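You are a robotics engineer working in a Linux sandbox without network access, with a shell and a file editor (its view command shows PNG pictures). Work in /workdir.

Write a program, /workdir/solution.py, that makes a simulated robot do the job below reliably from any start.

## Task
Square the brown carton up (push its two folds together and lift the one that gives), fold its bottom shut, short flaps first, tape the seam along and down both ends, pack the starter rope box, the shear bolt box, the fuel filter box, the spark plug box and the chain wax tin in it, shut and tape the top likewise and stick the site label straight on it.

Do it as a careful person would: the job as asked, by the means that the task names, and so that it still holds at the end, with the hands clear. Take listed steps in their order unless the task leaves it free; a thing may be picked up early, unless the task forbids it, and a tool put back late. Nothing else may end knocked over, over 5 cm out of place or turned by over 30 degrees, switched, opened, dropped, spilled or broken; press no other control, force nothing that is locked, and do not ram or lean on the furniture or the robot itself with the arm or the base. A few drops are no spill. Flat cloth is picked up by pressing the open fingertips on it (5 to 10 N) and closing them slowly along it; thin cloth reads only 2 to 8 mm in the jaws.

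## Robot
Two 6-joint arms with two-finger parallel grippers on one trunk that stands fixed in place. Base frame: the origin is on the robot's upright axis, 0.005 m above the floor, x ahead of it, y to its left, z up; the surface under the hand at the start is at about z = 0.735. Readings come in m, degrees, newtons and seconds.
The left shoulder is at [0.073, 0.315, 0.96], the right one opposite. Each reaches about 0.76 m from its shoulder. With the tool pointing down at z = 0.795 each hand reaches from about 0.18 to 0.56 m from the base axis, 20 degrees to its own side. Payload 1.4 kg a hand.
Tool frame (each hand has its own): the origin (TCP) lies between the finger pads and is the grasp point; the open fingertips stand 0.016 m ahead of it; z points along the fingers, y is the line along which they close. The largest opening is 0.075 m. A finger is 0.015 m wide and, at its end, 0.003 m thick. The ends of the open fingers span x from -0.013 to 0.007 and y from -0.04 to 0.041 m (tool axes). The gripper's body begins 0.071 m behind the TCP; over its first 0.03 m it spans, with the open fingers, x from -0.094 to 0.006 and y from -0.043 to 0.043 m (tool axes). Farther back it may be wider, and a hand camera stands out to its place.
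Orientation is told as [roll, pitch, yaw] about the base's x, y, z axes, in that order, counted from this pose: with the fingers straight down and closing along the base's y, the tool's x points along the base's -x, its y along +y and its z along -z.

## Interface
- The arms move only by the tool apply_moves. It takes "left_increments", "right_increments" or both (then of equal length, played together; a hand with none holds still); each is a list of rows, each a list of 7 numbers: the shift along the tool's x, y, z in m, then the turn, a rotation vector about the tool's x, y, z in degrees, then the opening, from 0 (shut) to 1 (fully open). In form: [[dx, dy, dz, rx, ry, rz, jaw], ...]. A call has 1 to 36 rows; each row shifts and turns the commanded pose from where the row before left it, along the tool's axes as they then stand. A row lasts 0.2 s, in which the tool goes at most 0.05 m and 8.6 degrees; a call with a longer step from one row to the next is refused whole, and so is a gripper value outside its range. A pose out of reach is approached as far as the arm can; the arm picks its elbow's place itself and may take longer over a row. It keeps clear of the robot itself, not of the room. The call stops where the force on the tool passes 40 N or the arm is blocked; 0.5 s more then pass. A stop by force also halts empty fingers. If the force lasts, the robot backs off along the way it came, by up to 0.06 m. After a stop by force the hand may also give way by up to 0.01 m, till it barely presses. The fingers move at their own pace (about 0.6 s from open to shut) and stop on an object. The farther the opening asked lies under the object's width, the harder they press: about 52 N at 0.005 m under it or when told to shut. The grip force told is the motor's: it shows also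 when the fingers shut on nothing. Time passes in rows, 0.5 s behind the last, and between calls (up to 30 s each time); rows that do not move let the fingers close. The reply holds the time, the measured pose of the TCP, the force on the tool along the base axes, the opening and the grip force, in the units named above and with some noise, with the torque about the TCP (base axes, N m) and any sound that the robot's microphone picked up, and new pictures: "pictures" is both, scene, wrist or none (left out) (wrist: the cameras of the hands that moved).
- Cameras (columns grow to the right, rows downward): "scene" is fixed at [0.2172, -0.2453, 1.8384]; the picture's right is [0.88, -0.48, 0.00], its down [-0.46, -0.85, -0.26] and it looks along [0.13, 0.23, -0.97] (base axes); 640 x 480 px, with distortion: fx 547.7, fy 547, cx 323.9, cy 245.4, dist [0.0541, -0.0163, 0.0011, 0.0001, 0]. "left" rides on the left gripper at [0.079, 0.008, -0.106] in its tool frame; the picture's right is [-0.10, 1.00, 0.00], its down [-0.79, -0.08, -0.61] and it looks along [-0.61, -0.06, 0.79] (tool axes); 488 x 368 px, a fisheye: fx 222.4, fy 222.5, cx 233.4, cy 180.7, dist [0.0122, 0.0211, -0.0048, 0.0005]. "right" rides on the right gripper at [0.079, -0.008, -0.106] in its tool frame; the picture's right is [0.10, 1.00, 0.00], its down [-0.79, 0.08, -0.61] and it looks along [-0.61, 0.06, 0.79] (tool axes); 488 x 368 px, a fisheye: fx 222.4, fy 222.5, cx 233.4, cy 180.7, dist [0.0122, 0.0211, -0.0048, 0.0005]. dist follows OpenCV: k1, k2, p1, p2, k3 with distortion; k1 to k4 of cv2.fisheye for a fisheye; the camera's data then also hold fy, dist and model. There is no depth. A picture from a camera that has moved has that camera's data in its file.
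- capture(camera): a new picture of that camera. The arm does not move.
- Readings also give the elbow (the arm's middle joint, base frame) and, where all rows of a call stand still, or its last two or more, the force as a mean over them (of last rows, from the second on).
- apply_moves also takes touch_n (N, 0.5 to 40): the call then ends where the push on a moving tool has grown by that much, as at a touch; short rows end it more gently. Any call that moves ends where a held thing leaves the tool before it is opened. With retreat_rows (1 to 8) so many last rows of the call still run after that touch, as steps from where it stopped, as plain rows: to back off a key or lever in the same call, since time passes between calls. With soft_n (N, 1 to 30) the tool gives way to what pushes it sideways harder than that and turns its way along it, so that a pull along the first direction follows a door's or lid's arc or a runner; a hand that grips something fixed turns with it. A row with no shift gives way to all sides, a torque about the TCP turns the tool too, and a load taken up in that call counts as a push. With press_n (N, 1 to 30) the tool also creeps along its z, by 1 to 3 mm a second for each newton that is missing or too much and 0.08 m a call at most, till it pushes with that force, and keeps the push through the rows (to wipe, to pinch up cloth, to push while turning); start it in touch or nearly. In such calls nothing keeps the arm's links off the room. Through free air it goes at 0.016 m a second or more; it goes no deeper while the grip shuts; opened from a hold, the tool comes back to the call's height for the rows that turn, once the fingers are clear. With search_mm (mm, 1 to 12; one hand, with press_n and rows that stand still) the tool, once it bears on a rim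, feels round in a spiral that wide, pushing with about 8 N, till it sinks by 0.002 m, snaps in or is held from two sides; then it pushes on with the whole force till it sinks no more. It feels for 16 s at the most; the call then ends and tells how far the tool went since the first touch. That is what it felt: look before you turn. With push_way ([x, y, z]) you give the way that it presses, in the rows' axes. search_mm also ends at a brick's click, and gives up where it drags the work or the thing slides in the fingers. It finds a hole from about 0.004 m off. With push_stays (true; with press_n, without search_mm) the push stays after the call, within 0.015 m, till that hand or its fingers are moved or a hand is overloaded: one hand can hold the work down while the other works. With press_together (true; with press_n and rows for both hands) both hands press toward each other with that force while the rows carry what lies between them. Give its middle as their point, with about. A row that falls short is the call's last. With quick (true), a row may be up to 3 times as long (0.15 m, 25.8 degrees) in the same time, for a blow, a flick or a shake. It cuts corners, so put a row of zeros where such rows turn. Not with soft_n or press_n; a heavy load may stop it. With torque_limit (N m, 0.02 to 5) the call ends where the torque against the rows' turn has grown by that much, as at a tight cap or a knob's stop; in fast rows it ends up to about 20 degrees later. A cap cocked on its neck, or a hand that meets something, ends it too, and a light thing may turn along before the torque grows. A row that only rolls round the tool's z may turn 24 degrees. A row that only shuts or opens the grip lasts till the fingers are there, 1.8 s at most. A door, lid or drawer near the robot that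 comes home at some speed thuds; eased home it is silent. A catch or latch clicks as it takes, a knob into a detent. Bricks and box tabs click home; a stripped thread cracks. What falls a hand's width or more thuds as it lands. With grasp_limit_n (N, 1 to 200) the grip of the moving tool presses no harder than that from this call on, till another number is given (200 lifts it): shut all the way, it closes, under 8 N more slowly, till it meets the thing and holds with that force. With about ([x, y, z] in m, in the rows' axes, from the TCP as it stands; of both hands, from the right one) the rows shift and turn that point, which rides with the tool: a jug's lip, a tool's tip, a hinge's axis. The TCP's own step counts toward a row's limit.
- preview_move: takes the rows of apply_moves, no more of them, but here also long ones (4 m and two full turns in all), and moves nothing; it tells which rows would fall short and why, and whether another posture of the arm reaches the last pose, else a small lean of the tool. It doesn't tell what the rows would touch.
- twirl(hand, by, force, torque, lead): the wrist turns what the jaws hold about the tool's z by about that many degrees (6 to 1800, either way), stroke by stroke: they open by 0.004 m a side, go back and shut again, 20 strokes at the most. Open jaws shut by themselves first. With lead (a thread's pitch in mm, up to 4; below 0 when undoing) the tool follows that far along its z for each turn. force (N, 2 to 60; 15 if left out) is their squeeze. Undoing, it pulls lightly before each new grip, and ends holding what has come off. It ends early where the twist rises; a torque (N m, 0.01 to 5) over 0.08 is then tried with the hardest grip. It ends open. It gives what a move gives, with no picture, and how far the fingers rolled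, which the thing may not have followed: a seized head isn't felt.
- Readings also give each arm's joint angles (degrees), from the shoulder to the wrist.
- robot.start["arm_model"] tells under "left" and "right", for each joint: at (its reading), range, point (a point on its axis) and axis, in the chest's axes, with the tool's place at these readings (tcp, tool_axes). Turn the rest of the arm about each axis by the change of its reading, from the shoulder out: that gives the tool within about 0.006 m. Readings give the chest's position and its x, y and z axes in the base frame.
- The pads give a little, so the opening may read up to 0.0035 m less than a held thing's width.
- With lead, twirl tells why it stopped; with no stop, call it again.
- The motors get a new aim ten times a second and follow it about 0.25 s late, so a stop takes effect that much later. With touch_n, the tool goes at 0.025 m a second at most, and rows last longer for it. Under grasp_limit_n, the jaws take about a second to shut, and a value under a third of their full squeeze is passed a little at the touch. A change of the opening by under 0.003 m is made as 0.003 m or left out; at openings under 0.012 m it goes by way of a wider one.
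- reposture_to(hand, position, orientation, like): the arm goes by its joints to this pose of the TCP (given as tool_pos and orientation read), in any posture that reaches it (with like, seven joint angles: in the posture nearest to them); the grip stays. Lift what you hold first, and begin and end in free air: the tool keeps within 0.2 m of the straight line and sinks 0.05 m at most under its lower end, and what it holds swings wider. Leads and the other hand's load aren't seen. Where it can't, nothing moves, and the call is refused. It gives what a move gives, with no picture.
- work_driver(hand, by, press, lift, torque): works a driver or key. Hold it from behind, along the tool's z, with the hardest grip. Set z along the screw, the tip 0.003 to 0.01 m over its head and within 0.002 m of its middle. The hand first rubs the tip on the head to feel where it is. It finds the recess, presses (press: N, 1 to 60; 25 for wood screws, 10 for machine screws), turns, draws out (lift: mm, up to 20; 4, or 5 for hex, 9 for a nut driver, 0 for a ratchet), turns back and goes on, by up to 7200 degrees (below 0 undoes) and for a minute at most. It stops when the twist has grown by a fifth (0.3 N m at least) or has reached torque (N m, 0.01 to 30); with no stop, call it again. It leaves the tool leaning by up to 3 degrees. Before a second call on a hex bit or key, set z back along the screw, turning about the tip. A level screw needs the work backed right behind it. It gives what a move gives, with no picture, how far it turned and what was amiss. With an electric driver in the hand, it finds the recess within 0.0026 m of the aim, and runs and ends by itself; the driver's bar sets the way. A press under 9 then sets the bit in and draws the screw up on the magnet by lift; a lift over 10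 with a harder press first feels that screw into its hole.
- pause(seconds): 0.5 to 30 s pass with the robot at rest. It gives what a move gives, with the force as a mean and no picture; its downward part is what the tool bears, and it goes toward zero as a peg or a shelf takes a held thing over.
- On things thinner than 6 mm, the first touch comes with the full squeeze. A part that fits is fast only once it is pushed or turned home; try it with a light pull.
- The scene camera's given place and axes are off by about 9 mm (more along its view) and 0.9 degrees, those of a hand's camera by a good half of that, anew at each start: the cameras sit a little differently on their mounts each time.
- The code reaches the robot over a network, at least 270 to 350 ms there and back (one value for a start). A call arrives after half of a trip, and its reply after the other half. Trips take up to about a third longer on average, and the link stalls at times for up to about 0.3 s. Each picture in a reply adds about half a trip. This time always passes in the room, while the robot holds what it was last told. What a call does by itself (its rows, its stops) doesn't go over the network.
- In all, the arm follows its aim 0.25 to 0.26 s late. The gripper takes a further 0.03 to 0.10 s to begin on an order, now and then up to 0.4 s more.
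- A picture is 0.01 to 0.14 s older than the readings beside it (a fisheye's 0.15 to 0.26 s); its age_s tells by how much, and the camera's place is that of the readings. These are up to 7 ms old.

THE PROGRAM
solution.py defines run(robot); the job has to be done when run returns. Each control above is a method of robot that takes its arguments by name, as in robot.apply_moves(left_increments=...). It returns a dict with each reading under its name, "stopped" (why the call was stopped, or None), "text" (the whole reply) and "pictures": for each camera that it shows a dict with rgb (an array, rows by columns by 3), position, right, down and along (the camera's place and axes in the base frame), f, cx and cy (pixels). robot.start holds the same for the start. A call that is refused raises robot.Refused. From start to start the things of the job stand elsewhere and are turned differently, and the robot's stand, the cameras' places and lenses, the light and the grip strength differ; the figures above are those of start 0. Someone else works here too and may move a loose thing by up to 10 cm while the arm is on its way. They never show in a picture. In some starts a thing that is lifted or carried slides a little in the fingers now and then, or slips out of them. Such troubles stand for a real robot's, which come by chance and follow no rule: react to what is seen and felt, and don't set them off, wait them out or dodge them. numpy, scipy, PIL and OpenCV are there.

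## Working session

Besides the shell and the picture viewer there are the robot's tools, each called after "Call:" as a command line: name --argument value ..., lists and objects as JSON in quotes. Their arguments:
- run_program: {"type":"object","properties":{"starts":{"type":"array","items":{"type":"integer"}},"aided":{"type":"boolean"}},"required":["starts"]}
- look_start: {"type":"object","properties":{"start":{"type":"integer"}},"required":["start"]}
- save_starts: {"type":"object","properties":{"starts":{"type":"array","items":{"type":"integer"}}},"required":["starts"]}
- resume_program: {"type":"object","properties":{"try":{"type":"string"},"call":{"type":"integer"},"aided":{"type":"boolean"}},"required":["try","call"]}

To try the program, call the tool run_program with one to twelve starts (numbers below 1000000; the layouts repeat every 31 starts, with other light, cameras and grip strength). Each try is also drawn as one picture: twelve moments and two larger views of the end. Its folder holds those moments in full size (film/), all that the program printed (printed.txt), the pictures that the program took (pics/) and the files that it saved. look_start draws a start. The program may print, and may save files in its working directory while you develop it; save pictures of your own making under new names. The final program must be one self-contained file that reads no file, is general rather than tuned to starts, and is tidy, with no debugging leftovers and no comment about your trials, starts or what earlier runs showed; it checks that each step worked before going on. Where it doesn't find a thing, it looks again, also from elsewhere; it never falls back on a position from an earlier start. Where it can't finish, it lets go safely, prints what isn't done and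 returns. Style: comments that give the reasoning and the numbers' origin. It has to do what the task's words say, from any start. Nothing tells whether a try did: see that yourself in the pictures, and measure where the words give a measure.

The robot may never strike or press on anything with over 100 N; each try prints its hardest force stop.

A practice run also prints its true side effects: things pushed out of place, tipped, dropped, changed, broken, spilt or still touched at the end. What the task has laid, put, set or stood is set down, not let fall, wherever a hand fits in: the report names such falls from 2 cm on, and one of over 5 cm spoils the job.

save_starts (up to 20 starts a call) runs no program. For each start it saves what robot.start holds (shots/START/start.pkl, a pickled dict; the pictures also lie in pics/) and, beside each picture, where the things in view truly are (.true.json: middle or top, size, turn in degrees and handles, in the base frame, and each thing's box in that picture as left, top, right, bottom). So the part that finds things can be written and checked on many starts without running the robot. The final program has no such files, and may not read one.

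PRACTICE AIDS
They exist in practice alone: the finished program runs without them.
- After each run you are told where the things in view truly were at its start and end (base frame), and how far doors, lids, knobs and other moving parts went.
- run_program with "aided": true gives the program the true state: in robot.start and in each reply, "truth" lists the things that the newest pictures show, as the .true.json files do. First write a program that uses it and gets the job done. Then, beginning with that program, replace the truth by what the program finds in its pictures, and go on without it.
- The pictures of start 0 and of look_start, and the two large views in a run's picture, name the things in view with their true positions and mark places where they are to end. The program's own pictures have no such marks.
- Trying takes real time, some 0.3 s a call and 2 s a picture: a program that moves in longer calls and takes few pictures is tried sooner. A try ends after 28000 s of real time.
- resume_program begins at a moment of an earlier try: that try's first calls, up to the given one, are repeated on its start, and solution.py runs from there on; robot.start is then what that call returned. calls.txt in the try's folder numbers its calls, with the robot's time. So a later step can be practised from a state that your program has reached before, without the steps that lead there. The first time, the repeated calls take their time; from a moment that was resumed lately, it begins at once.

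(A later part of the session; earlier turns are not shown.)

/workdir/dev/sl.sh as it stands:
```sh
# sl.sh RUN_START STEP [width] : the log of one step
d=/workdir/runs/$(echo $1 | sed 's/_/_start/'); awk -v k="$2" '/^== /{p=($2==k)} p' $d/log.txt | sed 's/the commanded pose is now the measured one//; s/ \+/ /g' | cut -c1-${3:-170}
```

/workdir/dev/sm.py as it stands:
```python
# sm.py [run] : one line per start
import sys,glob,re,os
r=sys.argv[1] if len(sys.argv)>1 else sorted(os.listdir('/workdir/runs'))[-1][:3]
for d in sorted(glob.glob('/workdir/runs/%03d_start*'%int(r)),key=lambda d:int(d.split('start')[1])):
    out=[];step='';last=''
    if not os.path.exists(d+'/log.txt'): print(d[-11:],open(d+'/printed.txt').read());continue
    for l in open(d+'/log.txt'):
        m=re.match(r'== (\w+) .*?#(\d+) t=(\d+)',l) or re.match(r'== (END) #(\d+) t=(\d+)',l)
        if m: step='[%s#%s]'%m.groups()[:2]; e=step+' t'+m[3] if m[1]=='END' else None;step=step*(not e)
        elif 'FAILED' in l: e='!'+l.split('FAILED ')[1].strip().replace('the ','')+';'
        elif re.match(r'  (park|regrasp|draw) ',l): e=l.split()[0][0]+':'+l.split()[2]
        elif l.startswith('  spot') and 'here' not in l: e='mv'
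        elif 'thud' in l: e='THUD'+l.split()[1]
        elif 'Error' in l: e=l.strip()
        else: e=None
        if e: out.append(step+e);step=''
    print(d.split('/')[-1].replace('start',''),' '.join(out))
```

Call:
run_program --starts '[210,211,212,213,214,215,216,217,218,219,220,221]' --aided true

```text
start 210: the program ran to its end; ended at 1286 s after 366 calls; force stops 0; side effects: none; picture: runs/158_start210/film.png
truly, at the start (base frame, m): starter rope box middle [0.526, 0.468, 0.752], turned 4.0 degrees; brown carton inside top [0.492, 0.072, 0.819], turned -80.0 degrees; shear bolt box middle [0.417, 0.456, 0.755], turned -79.0 degrees; fuel filter box middle [0.527, 0.229, 0.759], turned 7.0 degrees; spark plug box middle [0.387, 0.22, 0.753], turned -153.0 degrees; chain wax tin middle [0.555, -0.491, 0.758], turned 137.0 degrees; site label middle [0.601, 0.31, 0.815], turned -80.0 degrees; brown carton back bottom flap middle [0.474, -0.084, 0.751], turned to 0.0 degrees (shut 90.0, open 0.0); brown carton front bottom flap middle [0.448, 0.064, 0.742], turned to 0.0 degrees (shut 90.0, open 0.0); brown carton right bottom flap middle [0.484, -0.117, 0.744], turned to -0.0 degrees (shut 90.0, open 0.0); brown carton left bottom flap middle [0.446, 0.099, 0.748], turned to 0.0 degrees (shut 90.0, open 0.0); brown carton back wall middle [0.562, -0.068, 0.751], turned to 178.0 degrees (shut 90.0, open 0.0); brown carton right wall middle [0.568, -0.103, 0.744], turned to 2.0 degrees (shut 90.0, open 0.0); brown carton left wall middle [0.529, 0.114, 0.748], turned to 2.0 degrees (shut 90.0, open 0.0); brown carton back top flap middle [0.649, -0.052, 0.751], turned to 0.0 degrees (shut 90.0, open 0.0); brown carton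 front top flap middle [0.623, 0.095, 0.742], turned to 0.0 degrees (shut 90.0, open 0.0)
truly, at the end (base frame, m): brown carton middle [0.469, 0.023, 0.793], turned 13.0 degrees; site label middle [0.477, -0.025, 0.845], turned -76.0 degrees
truly, parts that move: brown carton back bottom flap turns from 90 (shut) to 0 (open) degrees: 0 at the start, -5.3 to 90.6 on the way, 90 at the end; brown carton front bottom flap turns from 90 (shut) to 0 (open) degrees: 0 at the start, -1.5 to 90.7 on the way, 90 at the end; brown carton right bottom flap turns from 90 (shut) to 0 (open) degrees: -0 at the start, -0.2 to 162 on the way, 89.7 at the end; brown carton left bottom flap turns from 90 (shut) to 0 (open) degrees: 0 at the start, 0 to 161.6 on the way, 89.7 at the end; brown carton back wall turns from 90 (shut) to 0 (open) degrees: 178 at the start, 45 to 178 on the way, 89 at the end; brown carton right wall turns from 90 (shut) to 0 (open) degrees: 2 at the start, 2 to 135 on the way, 91 at the end; brown carton left wall turns from 90 (shut) to 0 (open) degrees: 2 at the start, 2 to 135 on the way, 91 at the end; brown carton back top flap turns from 90 (shut) to 0 (open) degrees: 0 at the start, -1.5 to 90.6 on the way, 90.5 at the end

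start 211: the program ran to its end; ended at 1156 s after 349 calls; force stops 0; side effects: none; picture: runs/158_start211/film.png
truly, at the start (base frame, m): starter rope box middle [0.446, 0.268, 0.758], turned 147.0 degrees; brown carton inside top [0.466, 0.02, 0.824], turned -93.0 degrees; shear bolt box middle [0.385, 0.442, 0.761], turned -2.0 degrees; fuel filter box middle [0.579, 0.41, 0.765], turned 22.0 degrees; spark plug box middle [0.352, 0.252, 0.759], turned 113.0 degrees; chain wax tin middle [0.388, -0.487, 0.763], turned -16.0 degrees; site label middle [0.603, 0.276, 0.821], turned -94.0 degrees; brown carton left bottom flap middle [0.428, 0.057, 0.754], turned to 0.0 degrees (shut 90.0, open 0.0); brown carton back bottom flap middle [0.415, -0.128, 0.757], turned to 0.0 degrees (shut 90.0, open 0.0); brown carton front bottom flap middle [0.422, 0.022, 0.748], turned to 0.0 degrees (shut 90.0, open 0.0); brown carton right bottom flap middle [0.417, -0.163, 0.75], turned to -0.0 degrees (shut 90.0, open 0.0); brown carton left wall middle [0.512, 0.053, 0.754], turned to 2.0 degrees (shut 90.0, open 0.0); brown carton back wall middle [0.503, -0.132, 0.757], turned to 178.0 degrees (shut 90.0, open 0.0); label feeder middle [0.629, 0.274, 0.783], turned -94.0 degrees; brown carton right wall middle [0.502, -0.167, 0.75], turned to 2.0 degrees (shut 90.0, open 0.0); brown carton left top flap middle [0.597, 0.049, 0.754], turned to 0.0 degrees (shut 90.0, open 0.0)
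truly, at the end (base frame, m): brown carton middle [0.431, 0.005, 0.798], turned 14.0 degrees; site label middle [0.478, -0.03, 0.851], turned -76.0 degrees; red tape gun middle [0.505, -0.34, 0.775], turned 7.0 degrees
truly, parts that move: brown carton left bottom flap turns from 90 (shut) to 0 (open) degrees: 0 at the start, 0 to 161.8 on the way, 89.7 at the end; brown carton back bottom flap turns from 90 (shut) to 0 (open) degrees: 0 at the start, -7.6 to 90.7 on the way, 90 at the end; brown carton front bottom flap turns from 90 (shut) to 0 (open) degrees: 0 at the start, -1.5 to 90.8 on the way, 90 at the end; brown carton right bottom flap turns from 90 (shut) to 0 (open) degrees: -0 at the start, -0 to 161.9 on the way, 89.7 at the end; brown carton left wall turns from 90 (shut) to 0 (open) degrees: 2 at the start, 2 to 135 on the way, 91 at the end; brown carton back wall turns from 90 (shut) to 0 (open) degrees: 178 at the start, 45 to 178 on the way, 89 at the end; brown carton right wall turns from 90 (shut) to 0 (open) degrees: 2 at the start, 2 to 135 on the way, 91 at the end; brown carton left top flap turns from 90 (shut) to 0 (open) degrees: 0 at the start, 0 to 162.2 on the way, 96.6 at the end
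Once more, since the grasp missed the fuel filter box.

start 212: the program ran to its end; ended at 1352 s after 388 calls; force stops 0; side effects: none; picture: runs/158_start212/film.png
truly, at the start (base frame, m): brown carton middle [0.497, 0.008, 0.732], turned -70.0 degrees; starter rope box middle [0.337, 0.183, 0.742], turned -147.0 degrees; brown carton inside top [0.456, -0.007, 0.809], turned -70.0 degrees; shear bolt box middle [0.427, 0.394, 0.745], turned 136.0 degrees; fuel filter box middle [0.286, 0.36, 0.749], turned -176.0 degrees; spark plug box middle [0.312, 0.065, 0.743], turned 103.0 degrees; chain wax tin middle [0.608, -0.568, 0.748], turned -179.0 degrees; site label middle [0.465, 0.257, 0.806], turned -105.0 degrees; brown carton back bottom flap middle [0.466, -0.163, 0.741], turned to 0.0 degrees (shut 90.0, open 0.0); brown carton front bottom flap middle [0.414, -0.022, 0.732], turned to 0.0 degrees (shut 90.0, open 0.0); brown carton left bottom flap middle [0.406, 0.012, 0.739], turned to 0.0 degrees (shut 90.0, open 0.0); brown carton right bottom flap middle [0.482, -0.195, 0.735], turned to -0.0 degrees (shut 90.0, open 0.0); brown carton back wall middle [0.55, -0.132, 0.741], turned to 178.0 degrees (shut 90.0, open 0.0); brown carton left wall middle [0.485, 0.041, 0.739], turned to 2.0 degrees (shut 90.0, open 0.0); brown carton right wall middle [0.562, -0.165, 0.735], turned to 2.0 degrees (shut 90.0, open 0.0); brown carton back top flap middle [0.633, -0.101, 0.741], turned to 0.0 degrees (shut 90.0, open 0.0)
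truly, at the end (base frame, m): brown carton middle [0.487, -0.052, 0.783], turned 1.0 degrees; site label middle [0.482, -0.098, 0.835], turned -88.0 degrees; red tape gun middle [0.559, -0.376, 0.759], turned 2.0 degrees
truly, parts that move: brown carton back bottom flap turns from 90 (shut) to 0 (open) degrees: 0 at the start, -6.4 to 90.6 on the way, 90 at the end; brown carton front bottom flap turns from 90 (shut) to 0 (open) degrees: 0 at the start, -1.5 to 90.6 on the way, 90 at the end; brown carton left bottom flap turns from 90 (shut) to 0 (open) degrees: 0 at the start, 0 to 160.5 on the way, 89.7 at the end; brown carton right bottom flap turns from 90 (shut) to 0 (open) degrees: -0 at the start, -0.9 to 158.2 on the way, 89.7 at the end; brown carton back wall turns from 90 (shut) to 0 (open) degrees: 178 at the start, 45 to 178 on the way, 89.3 at the end; brown carton left wall turns from 90 (shut) to 0 (open) degrees: 2 at the start, 2 to 135 on the way, 90.7 at the end; brown carton right wall turns from 90 (shut) to 0 (open) degrees: 2 at the start, 2 to 135 on the way, 90.7 at the end; brown carton back top flap turns from 90 (shut) to 0 (open) degrees: 0 at the start, -1.3 to 90.7 on the way, 90.6 at the end
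Once more, since a flap did not give.
Once more, since the tape gun is held up.

start 213: the program ran to its end; ended at 1319 s after 389 calls; force stops 0; side effects: none; picture: runs/158_start213/film.png
truly, at the start (base frame, m): starter rope box middle [0.53, 0.295, 0.744], turned -68.0 degrees; brown carton inside top [0.478, 0.047, 0.81], turned -84.0 degrees; shear bolt box middle [0.501, 0.492, 0.747], turned 57.0 degrees; fuel filter box middle [0.413, 0.349, 0.751], turned -27.0 degrees; spark plug box middle [0.375, 0.026, 0.745], turned 103.0 degrees; chain wax tin middle [0.483, -0.448, 0.749], turned -67.0 degrees; site label middle [0.669, 0.297, 0.807], turned -93.0 degrees; brown carton back bottom flap middle [0.449, -0.106, 0.743], turned to 0.0 degrees (shut 90.0, open 0.0); brown carton front bottom flap middle [0.434, 0.043, 0.734], turned to 0.0 degrees (shut 90.0, open 0.0); brown carton left bottom flap middle [0.434, 0.078, 0.74], turned to 0.0 degrees (shut 90.0, open 0.0); brown carton right bottom flap middle [0.457, -0.141, 0.736], turned to -0.0 degrees (shut 90.0, open 0.0); brown carton back wall middle [0.538, -0.097, 0.743], turned to 178.0 degrees (shut 90.0, open 0.0); brown carton left wall middle [0.518, 0.087, 0.74], turned to 2.0 degrees (shut 90.0, open 0.0); brown carton right wall middle [0.542, -0.132, 0.736], turned to 2.0 degrees (shut 90.0, open 0.0); brown carton back top flap middle [0.626, -0.088, 0.743], turned to 0.0 degrees (shut 90.0, open 0.0); brown carton front top flap middle [0.61, 0.061, 0.734], turned to 0.0 degrees (shut 90.0, open 0.0)
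truly, at the end (base frame, m): brown carton middle [0.498, -0.174, 0.784], turned -172.0 degrees; site label middle [0.486, -0.069, 0.837], turned -82.0 degrees
truly, parts that move: brown carton back bottom flap turns from 90 (shut) to 0 (open) degrees: 0 at the start, -6.9 to 90.5 on the way, 90 at the end; brown carton front bottom flap turns from 90 (shut) to 0 (open) degrees: 0 at the start, -1 to 90.4 on the way, 90 at the end; brown carton left bottom flap turns from 90 (shut) to 0 (open) degrees: 0 at the start, -0.1 to 159.9 on the way, 92.2 at the end; brown carton right bottom flap turns from 90 (shut) to 0 (open) degrees: -0 at the start, -0 to 157.9 on the way, 89.7 at the end; brown carton back wall turns from 90 (shut) to 0 (open) degrees: 178 at the start, 45 to 178 on the way, 87.7 at the end; brown carton left wall turns from 90 (shut) to 0 (open) degrees: 2 at the start, 2 to 135 on the way, 92.3 at the end; brown carton right wall turns from 90 (shut) to 0 (open) degrees: 2 at the start, 2 to 135 on the way, 92.3 at the end; brown carton back top flap turns from 90 (shut) to 0 (open) degrees: 0 at the start, -0.8 to 90.5 on the way, 90.4 at the end
Once more, since a move ended early (stopped in row 8 (left hand): the held thing left the tool; the commanded pose is now the measured one).
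Once more, since the chain wax tin is not where the hands expect it.

start 214: the program ran to its end; ended at 1326 s after 375 calls; force stops 0; side effects: none; picture: runs/158_start214/film.png
truly, at the start (base frame, m): brown carton middle [0.412, 0.14, 0.74], turned -54.0 degrees; starter rope box middle [0.528, 0.552, 0.75], turned 134.0 degrees; brown carton inside top [0.376, 0.114, 0.817], turned -54.0 degrees; shear bolt box middle [0.381, 0.544, 0.753], turned -89.0 degrees; fuel filter box middle [0.373, 0.354, 0.757], turned -62.0 degrees; spark plug box middle [0.281, 0.342, 0.751], turned 90.0 degrees; chain wax tin middle [0.511, -0.364, 0.756], turned -34.0 degrees; site label middle [0.499, 0.384, 0.814], turned -76.0 degrees; brown carton front bottom flap middle [0.341, 0.088, 0.74], turned to 0.0 degrees (shut 90.0, open 0.0); brown carton left bottom flap middle [0.323, 0.118, 0.747], turned to 0.0 degrees (shut 90.0, open 0.0); brown carton back bottom flap middle [0.429, -0.033, 0.749], turned to 0.0 degrees (shut 90.0, open 0.0); label feeder middle [0.525, 0.39, 0.776], turned -76.0 degrees; brown carton left top flap middle [0.46, 0.219, 0.747], turned to 0.0 degrees (shut 90.0, open 0.0); brown carton left wall middle [0.391, 0.169, 0.747], turned to 2.0 degrees (shut 90.0, open 0.0); brown carton back wall middle [0.501, 0.019, 0.749], turned to 178.0 degrees (shut 90.0, open 0.0); brown carton front top flap middle [0.484, 0.193, 0.74], turned to 0.0 degrees (shut 90.0, open 0.0)
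truly, at the end (base frame, m): brown carton middle [0.483, -0.064, 0.791], turned -153.0 degrees; site label middle [0.45, 0.041, 0.843], turned -63.0 degrees; label feeder middle [0.524, 0.39, 0.776], turned -76.0 degrees
truly, parts that move: brown carton front bottom flap turns from 90 (shut) to 0 (open) degrees: 0 at the start, -1.5 to 90.8 on the way, 90 at the end; brown carton left bottom flap turns from 90 (shut) to 0 (open) degrees: 0 at the start, 0 to 159.3 on the way, 92 at the end; brown carton back bottom flap turns from 90 (shut) to 0 (open) degrees: 0 at the start, -12.3 to 90.8 on the way, 90 at the end; brown carton left top flap turns from 90 (shut) to 0 (open) degrees: 0 at the start, 0 to 156.1 on the way, 94.9 at the end; brown carton left wall turns from 90 (shut) to 0 (open) degrees: 2 at the start, 2 to 135 on the way, 89.8 at the end; brown carton back wall turns from 90 (shut) to 0 (open) degrees: 178 at the start, 45 to 178 on the way, 90.2 at the end; brown carton front top flap turns from 90 (shut) to 0 (open) degrees: 0 at the start, -0.8 to 90.7 on the way, 90.6 at the end; brown carton right bottom flap turns from 90 (shut) to 0 (open) degrees: -0 at the start, -0.7 to 159.4 on the way, 89.8 at the end
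Once more, since the right arm finds no free way.
Once more, since the shear bolt box is not where the hands expect it.
Once more, since a move ended early (stopped in row 5 (left hand): the held thing left the tool; the commanded pose is now the measured one).

start 215: the program ran to its end; ended at 1190 s after 334 calls; force stops 0; side effects: none; picture: runs/158_start215/film.png
truly, at the start (base frame, m): brown carton middle [0.372, -0.087, 0.734], turned -88.0 degrees; starter rope box middle [0.488, 0.338, 0.744], turned -155.0 degrees; brown carton inside top [0.327, -0.088, 0.81], turned -88.0 degrees; shear bolt box middle [0.358, 0.243, 0.747], turned -155.0 degrees; fuel filter box middle [0.391, 0.119, 0.751], turned -26.0 degrees; spark plug box middle [0.298, 0.126, 0.745], turned -99.0 degrees; chain wax tin middle [0.219, -0.616, 0.749], turned -48.0 degrees; site label middle [0.538, 0.153, 0.807], turned -97.0 degrees; brown carton left bottom flap middle [0.286, -0.054, 0.74], turned to 0.0 degrees (shut 90.0, open 0.0); brown carton left wall middle [0.371, -0.052, 0.74], turned to 2.0 degrees (shut 90.0, open 0.0); brown carton front bottom flap middle [0.283, -0.089, 0.734], turned to 0.0 degrees (shut 90.0, open 0.0); brown carton back bottom flap middle [0.288, -0.239, 0.743], turned to 0.0 degrees (shut 90.0, open 0.0); brown carton back wall middle [0.376, -0.236, 0.743], turned to 178.0 degrees (shut 90.0, open 0.0); brown carton left top flap middle [0.456, -0.049, 0.74], turned to 0.0 degrees (shut 90.0, open 0.0); brown carton front top flap middle [0.461, -0.084, 0.734], turned to 0.0 degrees (shut 90.0, open 0.0); label feeder middle [0.563, 0.15, 0.769], turned -97.0 degrees
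truly, at the end (base frame, m): brown carton middle [0.409, 0.006, 0.784], turned 21.0 degrees; site label middle [0.455, -0.026, 0.837], turned -69.0 degrees; red tape gun middle [0.396, -0.497, 0.761], turned -3.0 degrees
truly, parts that move: brown carton left bottom flap turns from 90 (shut) to 0 (open) degrees: 0 at the start, 0 to 164.1 on the way, 89.7 at the end; brown carton left wall turns from 90 (shut) to 0 (open) degrees: 2 at the start, 2 to 135 on the way, 91.6 at the end; brown carton front bottom flap turns from 90 (shut) to 0 (open) degrees: 0 at the start, -1.5 to 90.5 on the way, 90 at the end; brown carton back bottom flap turns from 90 (shut) to 0 (open) degrees: 0 at the start, -8.7 to 90.6 on the way, 90 at the end; brown carton back wall turns from 90 (shut) to 0 (open) degrees: 178 at the start, 45 to 178 on the way, 88.4 at the end; brown carton left top flap turns from 90 (shut) to 0 (open) degrees: 0 at the start, 0 to 163.5 on the way, 97.4 at the end; brown carton front top flap turns from 90 (shut) to 0 (open) degrees: 0 at the start, 0 to 90.6 on the way, 90.5 at the end; brown carton back top flap turns from 90 (shut) to 0 (open) degrees: 0 at the start, -1.4 to 90.6 on the way, 90.5 at the end

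start 216: the program ran to its end; ended at 1228 s after 351 calls; force stops 0; side effects: none; picture: runs/158_start216/film.png
truly, at the start (base frame, m): brown carton middle [0.489, 0.208, 0.734], turned -71.0 degrees; starter rope box middle [0.28, 0.57, 0.745], turned 121.0 degrees; brown carton inside top [0.447, 0.193, 0.811], turned -71.0 degrees; shear bolt box middle [0.253, 0.462, 0.748], turned -169.0 degrees; fuel filter box middle [0.361, 0.361, 0.752], turned 102.0 degrees; spark plug box middle [0.279, 0.34, 0.746], turned -83.0 degrees; chain wax tin middle [0.538, -0.328, 0.75], turned -2.0 degrees; site label middle [0.476, 0.44, 0.808], turned -60.0 degrees; brown carton back bottom flap middle [0.455, 0.037, 0.744], turned to 0.0 degrees (shut 90.0, open 0.0); brown carton front bottom flap middle [0.405, 0.179, 0.734], turned to 0.0 degrees (shut 90.0, open 0.0); brown carton left bottom flap middle [0.397, 0.213, 0.741], turned to 0.0 degrees (shut 90.0, open 0.0); brown carton right bottom flap middle [0.47, 0.006, 0.737], turned to -0.0 degrees (shut 90.0, open 0.0); label feeder middle [0.498, 0.453, 0.77], turned -60.0 degrees; brown carton back wall middle [0.539, 0.067, 0.744], turned to 178.0 degrees (shut 90.0, open 0.0); brown carton left wall middle [0.477, 0.241, 0.741], turned to 2.0 degrees (shut 90.0, open 0.0); brown carton right wall middle [0.55, 0.033, 0.737], turned to 2.0 degrees (shut 90.0, open 0.0)
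truly, at the end (base frame, m): brown carton middle [0.475, -0.061, 0.785], turned -154.0 degrees; site label middle [0.443, 0.042, 0.837], turned -64.0 degrees
truly, parts that move: brown carton back bottom flap turns from 90 (shut) to 0 (open) degrees: 0 at the start, -11.7 to 90.5 on the way, 90 at the end; brown carton front bottom flap turns from 90 (shut) to 0 (open) degrees: 0 at the start, -1.5 to 90.6 on the way, 90 at the end; brown carton left bottom flap turns from 90 (shut) to 0 (open) degrees: 0 at the start, 0 to 158.8 on the way, 91.3 at the end; brown carton right bottom flap turns from 90 (shut) to 0 (open) degrees: -0 at the start, -1.3 to 162.1 on the way, 89.7 at the end; brown carton back wall turns from 90 (shut) to 0 (open) degrees: 178 at the start, 45 to 178 on the way, 88.3 at the end; brown carton left wall turns from 90 (shut) to 0 (open) degrees: 2 at the start, 2 to 135 on the way, 91.7 at the end; brown carton right wall turns from 90 (shut) to 0 (open) degrees: 2 at the start, 2 to 135 on the way, 91.7 at the end; brown carton left top flap turns from 90 (shut) to 0 (open) degrees: 0 at the start, 0 to 160.6 on the way, 95.9 at the end
Once more, since the starter rope box is not where the hands expect it.
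Once more, since a move ended early (stopped in row 5 (left hand): the held thing left the tool; the commanded pose is now the measured one).

start 217: the program ran to its end; ended at 1210 s after 347 calls; force stops 0; side effects: none; picture: runs/158_start217/film.png
truly, at the start (base frame, m): brown carton middle [0.472, 0.09, 0.746], turned -97.0 degrees; starter rope box middle [0.285, 0.084, 0.757], turned 69.0 degrees; brown carton inside top [0.428, 0.096, 0.823], turned -97.0 degrees; shear bolt box middle [0.244, 0.434, 0.76], turned -151.0 degrees; fuel filter box middle [0.38, 0.435, 0.764], turned -156.0 degrees; spark plug box middle [0.293, 0.236, 0.758], turned -94.0 degrees; chain wax tin middle [0.37, -0.466, 0.762], turned -73.0 degrees; site label middle [0.487, 0.297, 0.82], turned -84.0 degrees; brown carton back bottom flap middle [0.366, -0.048, 0.756], turned to 0.0 degrees (shut 90.0, open 0.0); brown carton right bottom flap middle [0.366, -0.083, 0.749], turned to -0.0 degrees (shut 90.0, open 0.0); brown carton front bottom flap middle [0.384, 0.101, 0.746], turned to 0.0 degrees (shut 90.0, open 0.0); brown carton back wall middle [0.455, -0.058, 0.756], turned to 178.0 degrees (shut 90.0, open 0.0); brown carton left bottom flap middle [0.392, 0.135, 0.753], turned to 0.0 degrees (shut 90.0, open 0.0); brown carton right wall middle [0.45, -0.094, 0.749], turned to 2.0 degrees (shut 90.0, open 0.0); brown carton left wall middle [0.476, 0.125, 0.753], turned to 2.0 degrees (shut 90.0, open 0.0); brown carton back top flap middle [0.543, -0.069, 0.756], turned to 0.0 degrees (shut 90.0, open 0.0)
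truly, at the end (base frame, m): brown carton middle [0.421, 0.029, 0.797], turned 20.0 degrees; site label middle [0.469, -0.001, 0.849], turned -70.0 degrees; red tape gun middle [0.454, -0.293, 0.774], turned 12.0 degrees; label feeder middle [0.513, 0.3, 0.782], turned -84.0 degrees
truly, parts that move: brown carton back bottom flap turns from 90 (shut) to 0 (open) degrees: 0 at the start, -7.4 to 90.5 on the way, 90 at the end; brown carton right bottom flap turns from 90 (shut) to 0 (open) degrees: -0 at the start, -0 to 159.2 on the way, 91.7 at the end; brown carton front bottom flap turns from 90 (shut) to 0 (open) degrees: 0 at the start, -1.5 to 90.6 on the way, 90 at the end; brown carton back wall turns from 90 (shut) to 0 (open) degrees: 178 at the start, 45 to 178 on the way, 88.2 at the end; brown carton left bottom flap turns from 90 (shut) to 0 (open) degrees: 0 at the start, 0 to 161.5 on the way, 89.7 at the end; brown carton right wall turns from 90 (shut) to 0 (open) degrees: 2 at the start, 2 to 135 on the way, 91.8 at the end; brown carton left wall turns from 90 (shut) to 0 (open) degrees: 2 at the start, 2 to 135 on the way, 91.8 at the end; brown carton back top flap turns from 90 (shut) to 0 (open) degrees: 0 at the start, 0 to 90.5 on the way, 90.4 at the end

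start 218: the program ran to its end; ended at 1347 s after 395 calls; force stops 0; side effects: none; picture: runs/158_start218/film.png
truly, at the start (base frame, m): starter rope box middle [0.394, 0.244, 0.757], turned -130.0 degrees; brown carton inside top [0.464, 0.071, 0.823], turned -92.0 degrees; shear bolt box middle [0.343, 0.379, 0.76], turned 73.0 degrees; fuel filter box middle [0.689, 0.197, 0.764], turned -79.0 degrees; spark plug box middle [0.552, 0.461, 0.758], turned 71.0 degrees; chain wax tin middle [0.535, -0.483, 0.762], turned -80.0 degrees; site label middle [0.581, 0.305, 0.82], turned -88.0 degrees; brown carton left bottom flap middle [0.424, 0.107, 0.753], turned to 0.0 degrees (shut 90.0, open 0.0); brown carton front bottom flap middle [0.42, 0.072, 0.746], turned to 0.0 degrees (shut 90.0, open 0.0); brown carton left wall middle [0.509, 0.105, 0.753], turned to 2.0 degrees (shut 90.0, open 0.0); label feeder middle [0.607, 0.306, 0.782], turned -88.0 degrees; brown carton left top flap middle [0.594, 0.103, 0.753], turned to 0.0 degrees (shut 90.0, open 0.0); brown carton back bottom flap middle [0.416, -0.077, 0.755], turned to 0.0 degrees (shut 90.0, open 0.0); brown carton front top flap middle [0.597, 0.068, 0.746], turned to 0.0 degrees (shut 90.0, open 0.0); brown carton right bottom flap middle [0.418, -0.113, 0.749], turned to -0.0 degrees (shut 90.0, open 0.0); brown carton back wall middle [0.504, -0.08, 0.755], turned to 178.0 degrees (shut 90.0, open 0.0)
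truly, at the end (base frame, m): brown carton middle [0.462, -0.018, 0.797], turned 14.0 degrees; site label middle [0.487, -0.058, 0.849], turned -76.0 degrees
truly, parts that move: brown carton left bottom flap turns from 90 (shut) to 0 (open) degrees: 0 at the start, 0 to 161 on the way, 89.7 at the end; brown carton front bottom flap turns from 90 (shut) to 0 (open) degrees: 0 at the start, -1.5 to 90.7 on the way, 90 at the end; brown carton left wall turns from 90 (shut) to 0 (open) degrees: 2 at the start, 2 to 135 on the way, 90.8 at the end; brown carton left top flap turns from 90 (shut) to 0 (open) degrees: 0 at the start, 0 to 153.4 on the way, 94.6 at the end; brown carton back bottom flap turns from 90 (shut) to 0 (open) degrees: 0 at the start, -6.7 to 90.6 on the way, 90 at the end; brown carton front top flap turns from 90 (shut) to 0 (open) degrees: 0 at the start, -1.5 to 90.8 on the way, 90.7 at the end; brown carton right bottom flap turns from 90 (shut) to 0 (open) degrees: -0 at the start, -0 to 158.4 on the way, 89.7 at the end; brown carton back wall turns from 90 (shut) to 0 (open) degrees: 178 at the start, 45 to 178 on the way, 89.2 at the end
Once more, since a part of the seam is bare.

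start 219: the program ran to its end; ended at 1256 s after 364 calls; force stops 0; side effects: none; picture: runs/158_start219/film.png
truly, at the start (base frame, m): starter rope box middle [0.385, 0.595, 0.76], turned 160.0 degrees; brown carton inside top [0.448, 0.205, 0.827], turned -80.0 degrees; shear bolt box middle [0.306, 0.441, 0.763], turned -8.0 degrees; fuel filter box middle [0.44, 0.369, 0.767], turned -143.0 degrees; spark plug box middle [0.3, 0.588, 0.761], turned -82.0 degrees; chain wax tin middle [0.453, -0.313, 0.766], turned 81.0 degrees; site label middle [0.558, 0.443, 0.824], turned -80.0 degrees; brown carton back bottom flap middle [0.431, 0.05, 0.759], turned to 0.0 degrees (shut 90.0, open 0.0); brown carton right bottom flap middle [0.441, 0.016, 0.753], turned to -0.0 degrees (shut 90.0, open 0.0); brown carton left bottom flap middle [0.403, 0.232, 0.757], turned to 0.0 degrees (shut 90.0, open 0.0); brown carton front bottom flap middle [0.405, 0.197, 0.75], turned to 0.0 degrees (shut 90.0, open 0.0); brown carton left wall middle [0.486, 0.247, 0.757], turned to 2.0 degrees (shut 90.0, open 0.0); brown carton back wall middle [0.519, 0.065, 0.759], turned to 178.0 degrees (shut 90.0, open 0.0); brown carton right wall middle [0.525, 0.03, 0.753], turned to 2.0 degrees (shut 90.0, open 0.0); label feeder middle [0.583, 0.448, 0.786], turned -80.0 degrees; brown carton left top flap middle [0.57, 0.262, 0.757], turned to 0.0 degrees (shut 90.0, open 0.0)
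truly, at the end (base frame, m): brown carton middle [0.445, 0.076, 0.801], turned 20.0 degrees; site label middle [0.452, 0.028, 0.853], turned -71.0 degrees; label feeder middle [0.583, 0.448, 0.786], turned -80.0 degrees
truly, parts that move: brown carton back bottom flap turns from 90 (shut) to 0 (open) degrees: 0 at the start, -6.7 to 90.6 on the way, 90 at the end; brown carton right bottom flap turns from 90 (shut) to 0 (open) degrees: -0 at the start, -1.3 to 163.8 on the way, 89.7 at the end; brown carton left bottom flap turns from 90 (shut) to 0 (open) degrees: 0 at the start, 0 to 156.3 on the way, 89.7 at the end; brown carton front bottom flap turns from 90 (shut) to 0 (open) degrees: 0 at the start, -1.5 to 90.5 on the way, 90 at the end; brown carton left wall turns from 90 (shut) to 0 (open) degrees: 2 at the start, 2 to 135 on the way, 92.2 at the end; brown carton back wall turns from 90 (shut) to 0 (open) degrees: 178 at the start, 45 to 178 on the way, 87.8 at the end; brown carton right wall turns from 90 (shut) to 0 (open) degrees: 2 at the start, 2 to 135 on the way, 92.2 at the end; brown carton left top flap turns from 90 (shut) to 0 (open) degrees: 0 at the start, 0 to 156.6 on the way, 93.1 at the end

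start 220: the program ran to its end; ended at 1195 s after 345 calls; force stops 0; side effects: none; picture: runs/158_start220/film.png
truly, at the start (base frame, m): brown carton middle [0.422, -0.038, 0.739], turned -60.0 degrees; starter rope box middle [0.396, 0.312, 0.749], turned 151.0 degrees; brown carton inside top [0.383, -0.061, 0.815], turned -60.0 degrees; shear bolt box middle [0.568, 0.333, 0.752], turned -64.0 degrees; fuel filter box middle [0.428, 0.145, 0.756], turned -136.0 degrees; spark plug box middle [0.316, 0.21, 0.75], turned 13.0 degrees; chain wax tin middle [0.5, -0.514, 0.754], turned 34.0 degrees; site label middle [0.542, 0.187, 0.812], turned -74.0 degrees; brown carton left bottom flap middle [0.331, -0.05, 0.745], turned to 0.0 degrees (shut 90.0, open 0.0); brown carton front bottom flap middle [0.345, -0.083, 0.739], turned to 0.0 degrees (shut 90.0, open 0.0); brown carton left wall middle [0.404, -0.008, 0.745], turned to 2.0 degrees (shut 90.0, open 0.0); brown carton back bottom flap middle [0.42, -0.212, 0.748], turned to 0.0 degrees (shut 90.0, open 0.0); brown carton back wall middle [0.497, -0.168, 0.748], turned to 178.0 degrees (shut 90.0, open 0.0); brown carton left top flap middle [0.478, 0.035, 0.745], turned to 0.0 degrees (shut 90.0, open 0.0); brown carton right bottom flap middle [0.441, -0.241, 0.741], turned to -0.0 degrees (shut 90.0, open 0.0); brown carton front top flap middle [0.499, 0.006, 0.739], turned to 0.0 degrees (shut 90.0, open 0.0)
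truly, at the end (base frame, m): brown carton middle [0.425, 0.005, 0.789], turned 15.0 degrees; site label middle [0.475, -0.061, 0.842], turned -77.0 degrees; red tape gun middle [0.526, -0.347, 0.766], turned 18.0 degrees
truly, parts that move: brown carton left bottom flap turns from 90 (shut) to 0 (open) degrees: 0 at the start, 0 to 163.7 on the way, 89.7 at the end; brown carton front bottom flap turns from 90 (shut) to 0 (open) degrees: 0 at the start, -1.5 to 90.5 on the way, 90 at the end; brown carton left wall turns from 90 (shut) to 0 (open) degrees: 2 at the start, 2 to 135 on the way, 92.1 at the end; brown carton back bottom flap turns from 90 (shut) to 0 (open) degrees: 0 at the start, -6.3 to 90.5 on the way, 90 at the end; brown carton back wall turns from 90 (shut) to 0 (open) degrees: 178 at the start, 45 to 178 on the way, 87.9 at the end; brown carton left top flap turns from 90 (shut) to 0 (open) degrees: 0 at the start, -1.4 to 159.7 on the way, 95 at the end; brown carton right bottom flap turns from 90 (shut) to 0 (open) degrees: -0 at the start, -0.8 to 159.7 on the way, 89.7 at the end; brown carton front top flap turns from 90 (shut) to 0 (open) degrees: 0 at the start, -0.5 to 90.5 on the way, 90.4 at the end

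start 221: the program ran to its end; ended at 1083 s after 318 calls; force stops 0; side effects: sp gun is still touched; picture: runs/158_start221/film.png
truly, at the start (base frame, m): brown carton middle [0.389, -0.015, 0.739], turned -109.0 degrees; starter rope box middle [0.534, 0.338, 0.749], turned 88.0 degrees; brown carton inside top [0.347, -0.001, 0.816], turned -109.0 degrees; shear bolt box middle [0.333, 0.441, 0.752], turned 163.0 degrees; fuel filter box middle [0.401, 0.171, 0.756], turned 179.0 degrees; spark plug box middle [0.4, 0.297, 0.75], turned 26.0 degrees; chain wax tin middle [0.383, -0.511, 0.755], turned -23.0 degrees; site label middle [0.534, 0.197, 0.812], turned -83.0 degrees; red tape gun middle [0.451, -0.324, 0.766], turned -2.0 degrees; brown carton right top flap middle [0.41, -0.218, 0.742], turned to -0.0 degrees (shut 90.0, open 0.0); brown carton right wall middle [0.33, -0.191, 0.742], turned to 2.0 degrees (shut 90.0, open 0.0); brown carton back top flap middle [0.425, -0.186, 0.748], turned to 0.0 degrees (shut 90.0, open 0.0); brown carton back wall middle [0.341, -0.157, 0.748], turned to 178.0 degrees (shut 90.0, open 0.0); brown carton right bottom flap middle [0.249, -0.164, 0.742], turned to -0.0 degrees (shut 90.0, open 0.0); brown carton back bottom flap middle [0.257, -0.129, 0.748], turned to 0.0 degrees (shut 90.0, open 0.0)
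truly, at the end (base frame, m): brown carton middle [0.425, 0.022, 0.79], turned -1.0 degrees; fuel filter box middle [0.413, -0.001, 0.762], turned -2.0 degrees; chain wax tin middle [0.422, -0.043, 0.793], turned 10.0 degrees; site label middle [0.534, 0.197, 0.812], turned -83.0 degrees; red tape gun middle [0.527, -0.042, 0.997], turned 97.0 degrees; brown carton left top flap middle [0.347, -0.055, 0.833], turned to 95.6 degrees (shut 90.0, open 0.0); brown carton back top flap middle [0.418, -0.101, 0.863], turned to 53.4 degrees (shut 90.0, open 0.0); brown carton front top flap middle [0.424, -0.009, 0.863], turned to 53.3 degrees (shut 90.0, open 0.0); brown carton left wall middle [0.309, -0.053, 0.79], turned to 91.9 degrees (shut 90.0, open 0.0); brown carton right top flap middle [0.495, -0.055, 0.833], turned to 94.4 degrees (shut 90.0, open 0.0); brown carton back wall middle [0.417, -0.132, 0.79], turned to 88.1 degrees (shut 90.0, open 0.0); brown carton left bottom flap middle [0.347, -0.055, 0.743], turned to 89.7 degrees (shut 90.0, open 0.0); leaflet middle [0.749, 0.025, 0.87], turned -97.0 degrees; label feeder middle [0.56, 0.2, 0.775], turned -83.0 degrees
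truly, parts that move: brown carton right top flap turns from 90 (shut) to 0 (open) degrees: -0 at the start, -8.1 to 158.2 on the way, 94.4 at the end; brown carton right wall turns from 90 (shut) to 0 (open) degrees: 2 at the start, 2 to 135 on the way, 91.9 at the end; brown carton back top flap turns from 90 (shut) to 0 (open) degrees: 0 at the start, -0.9 to 90.5 on the way, 53.4 at the end; brown carton back wall turns from 90 (shut) to 0 (open) degrees: 178 at the start, 45 to 178 on the way, 88.1 at the end; brown carton right bottom flap turns from 90 (shut) to 0 (open) degrees: -0 at the start, -0 to 158.9 on the way, 89.7 at the end; brown carton back bottom flap turns from 90 (shut) to 0 (open) degrees: 0 at the start, -7.9 to 90.5 on the way, 90 at the end; brown carton front top flap turns from 90 (shut) to 0 (open) degrees: 0 at the start, 0 to 90.5 on the way, 53.3 at the end; brown carton left bottom flap turns from 90 (shut) to 0 (open) degrees: 0 at the start, 0 to 160.1 on the way, 89.7 at the end
Once more, since the tape gun is held up.
Once more, since the right arm finds no free way.
Once more, since the right arm finds no free way.
Once more, since the tape gun is held up.
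Once more, since the tape gun is held up.
FAIL the tape gun is held up
```

```bash
cd /workdir; python3 dev/sm.py | cut -c1-700
```

```text
158_210 [1#18]p:filter [4#75]mv [8#147]mv [10#183]mv p:plug [12#230]mv [14#273]mv [END#366] t1286
158_211 [1#18]p:gun p:plug [4#84]mv [8#156]mv [10#190]!#194 grasp missed fuel filter box; [14#257]mv [END#349] t1156
158_212 [1#18]p:plug p:gun [4#88]mv [8#160]mv [13#236]!#255 a flap did not give; [14#264]mv [15#286]!#308 tape gun is held up; [17#342]mv [END#388] t1352
158_213 [1#18]p:plug p:gun [4#80]mv [7#137]p:gun [8#163]mv [9#186]!#196 a move ended early (stopped in row 8 (left hand): held thing left tool; commanded pose is now measured one); [10#212]mv [12#250]mv !#260 chain wax tin is not where hands expect it; [14#296]mv [END#389] t1319
158_214 [1#18]p:filter p:gun [4#87]mv [6#139]!#139 right arm finds no free way; [7#145]p:gun [8#171]mv [9#194]!#196 shear bolt box is not where hands expect it; !#206 a move ended early (stopped in row 5 (left hand): held thing left tool; commanded pose is now measured one); [14#282]mv [END#375] t1326
158_215 [1#18]p:filter [4#71]mv [8#143]mv [14#241]mv [END#334] t1190
158_216 [1#18]p:filter [4#75]mv [8#148]mv !#158 starter rope box is not where hands expect it; !#168 a move ended early (stopped in row 5 (left hand): held thing left tool; commanded pose is now measured one); [14#259]mv [END#351] t1228
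158_217 [1#18]p:rope p:gun [4#84]mv [8#157]mv [14#254]mv [END#347] t1210
158_218 [1#18]p:rope [4#74]mv [5#96]!#127 a part of seam is bare; [8#173]mv [10#207]mv d:filter r:filter [12#256]mv [14#299]mv [END#395] t1346
158_219 [1#18]p:filter [4#75]mv p:gun [8#158]mv [10#192]mv [12#230]mv [14#272]mv [END#364] t1256
158_220 [1#18]p:gun [4#70]mv [8#142]mv p:filter [14#252]mv [END#345] t1195
158_221 [1#18]p:gun [4#74]mv [8#146]mv [14#245]mv [15#267]!#281 tape gun is held up; !#284 right arm finds no free way; !#286 right arm finds no free way; !#298 tape gun is held up; !#308 tape gun is held up; !#315 tape gun is held up;
```

```bash
cd /workdir && sh dev/sl.sh 158_221 15 200 | head -120
```

```text
== 15 tape the top #267 t=925 cpu=94
 fit #269 tape gun [ 0.445 -0.322] [0] m0.75 553 d[-2 -1 0] 
 take tape gun |r e[-6 0 -1] 1d F[0 0 3] g21
 fit #276 carton [ 0.433 -0.048] [-160 88 58 95 57 106] m0.79 908 d[2 1 0] btf=52 ftf=52 lbf=89 ltf=95 lw=91 rtf=94 brown=[0.415, 0.026] 20
 gauge #277 tape gun [ 0.752 -0.805 3.107] 0.1842 312.1 False
 shut (15, 43, 11) |l e[-4 0 -3] 1d F[ 0 0 22] g33 btf=90 fbf=90 ftf=90 lbf=89 ltf=95 lw=91 brown=[0.414, 0.025] 20
 start 0 False |r e[-82 -15 -16] 16d F[-5 -1 -3] g21 w=91 brown=[0.414, 0.025] 20
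 start 0 False |r e[-84 -17 -19] 17d F[ 1 0 -3] g21 w=91 brown=[0.415, 0.025] 20
 FAILED #281 the tape gun is held up
 FAILED #284 the right arm finds no free way
 FAILED #286 the right arm finds no free way
 became 0.8489
 fit #290 carton [ 0.437 -0.056] [-165 88 53 95 58 106] m0.83 521 d[0 0 0] btf=53 ftf=53 ltf=95 lw=91 rbf=89 rtf=94 brown=[0.425, 0.017] 15
 fit #293 carton [ 0.437 -0.058] [-165 88 58 95 59 106] m0.77 976 d[-1 -2 0] btf=53 ftf=53 lbf=89 ltf=95 lw=91 rtf=94 brown=[0.425, 0.017] 15
 gauge #294 tape gun [ 0.837 -1.5 2.065] 0.1893 303.6 False
 shut (15, 43, 11) |l e[ 0 -2 -3] 0d F[ 0 1 21] g33 bbf=90 btf=90 ftf=90 lbf=89 ltf=95 lw=91 brown=[0.425, 0.017] 16
 start 0 False |r e[-81 -9 -17] 16d F[ 1 0 -3] g21 w=91 brown=[0.425, 0.017] 16
 start 0 False |r e[-85 -10 -18] 17d F[ 2 0 -3] g21 w=91 brown=[0.425, 0.017] 15
 FAILED #298 the tape gun is held up
 fit #303 carton [ 0.43 -0.067] [-173 88 59 95 60 106] m0.76 923 d[-7 -9 -9] btf=53 ftf=53 lbf=89 ltf=95 lw=91 rtf=94 brown=[0.429, 0.011] 7
 fit #305 carton [ 0.429 -0.067] [-173 89 57 95 58 106] m0.93 1067 d[0 0 1] btf=53 ftf=53 lbf=89 ltf=95 lw=91 rtf=94 brown=[0.429, 0.011] 7
 gauge #306 tape gun [ 1.918 -1.537 1.311] 0.1914 242 False
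 shut (12, 43, 8) |l e[ 0 -5 0] 0d F[ 0 0 22] g41 bbf=90 btf=90 ftf=90 lbf=89 ltf=95 lw=91 brown=[0.429, 0.011] 7
 start 0 False |r e[-87 2 -12] 16d F[ 1 1 -3] g21 lw=91 brown=[0.429, 0.011] 7
 FAILED #308 the tape gun is held up
 fit #312 carton [ 0.427 -0.065] [-174 89 57 95 58 106] m0.79 1048 d[-2 2 -1] btf=53 ftf=53 lbf=89 ltf=95 lw=91 rtf=94 brown=[0.428, 0.013] 6
 gauge #313 tape gun [ 2.697 -0.913 1.819] 0.1144 298.7 False
 shut (12, 43, 8) |l e[ 0 -4 -1] 1d F[ 0 0 23] g42 bbf=90 btf=90 ftf=90 lbf=89 ltf=95 lw=91 brown=[0.428, 0.013] 6
 start 0 False |r e[-88 11 -10] 16d F[-2 2 -4] g21 lw=91 brown=[0.428, 0.013] 6
 FAILED #315 the tape gun is held up
roll:2527 <- tape_seam:2534 <- persist:1584 <- run:2931
 > fail #318 t=1082 |l e[ 5 -4 0] 1d F[1 0 0] g42 |r e[-2 -1 -4] 1d F[-3 1 -5] g21 btf=53 ftf=53 lbf=89 ltf=95 lw=91 rtf=94 brown=[0.425, 0.022] -1
```

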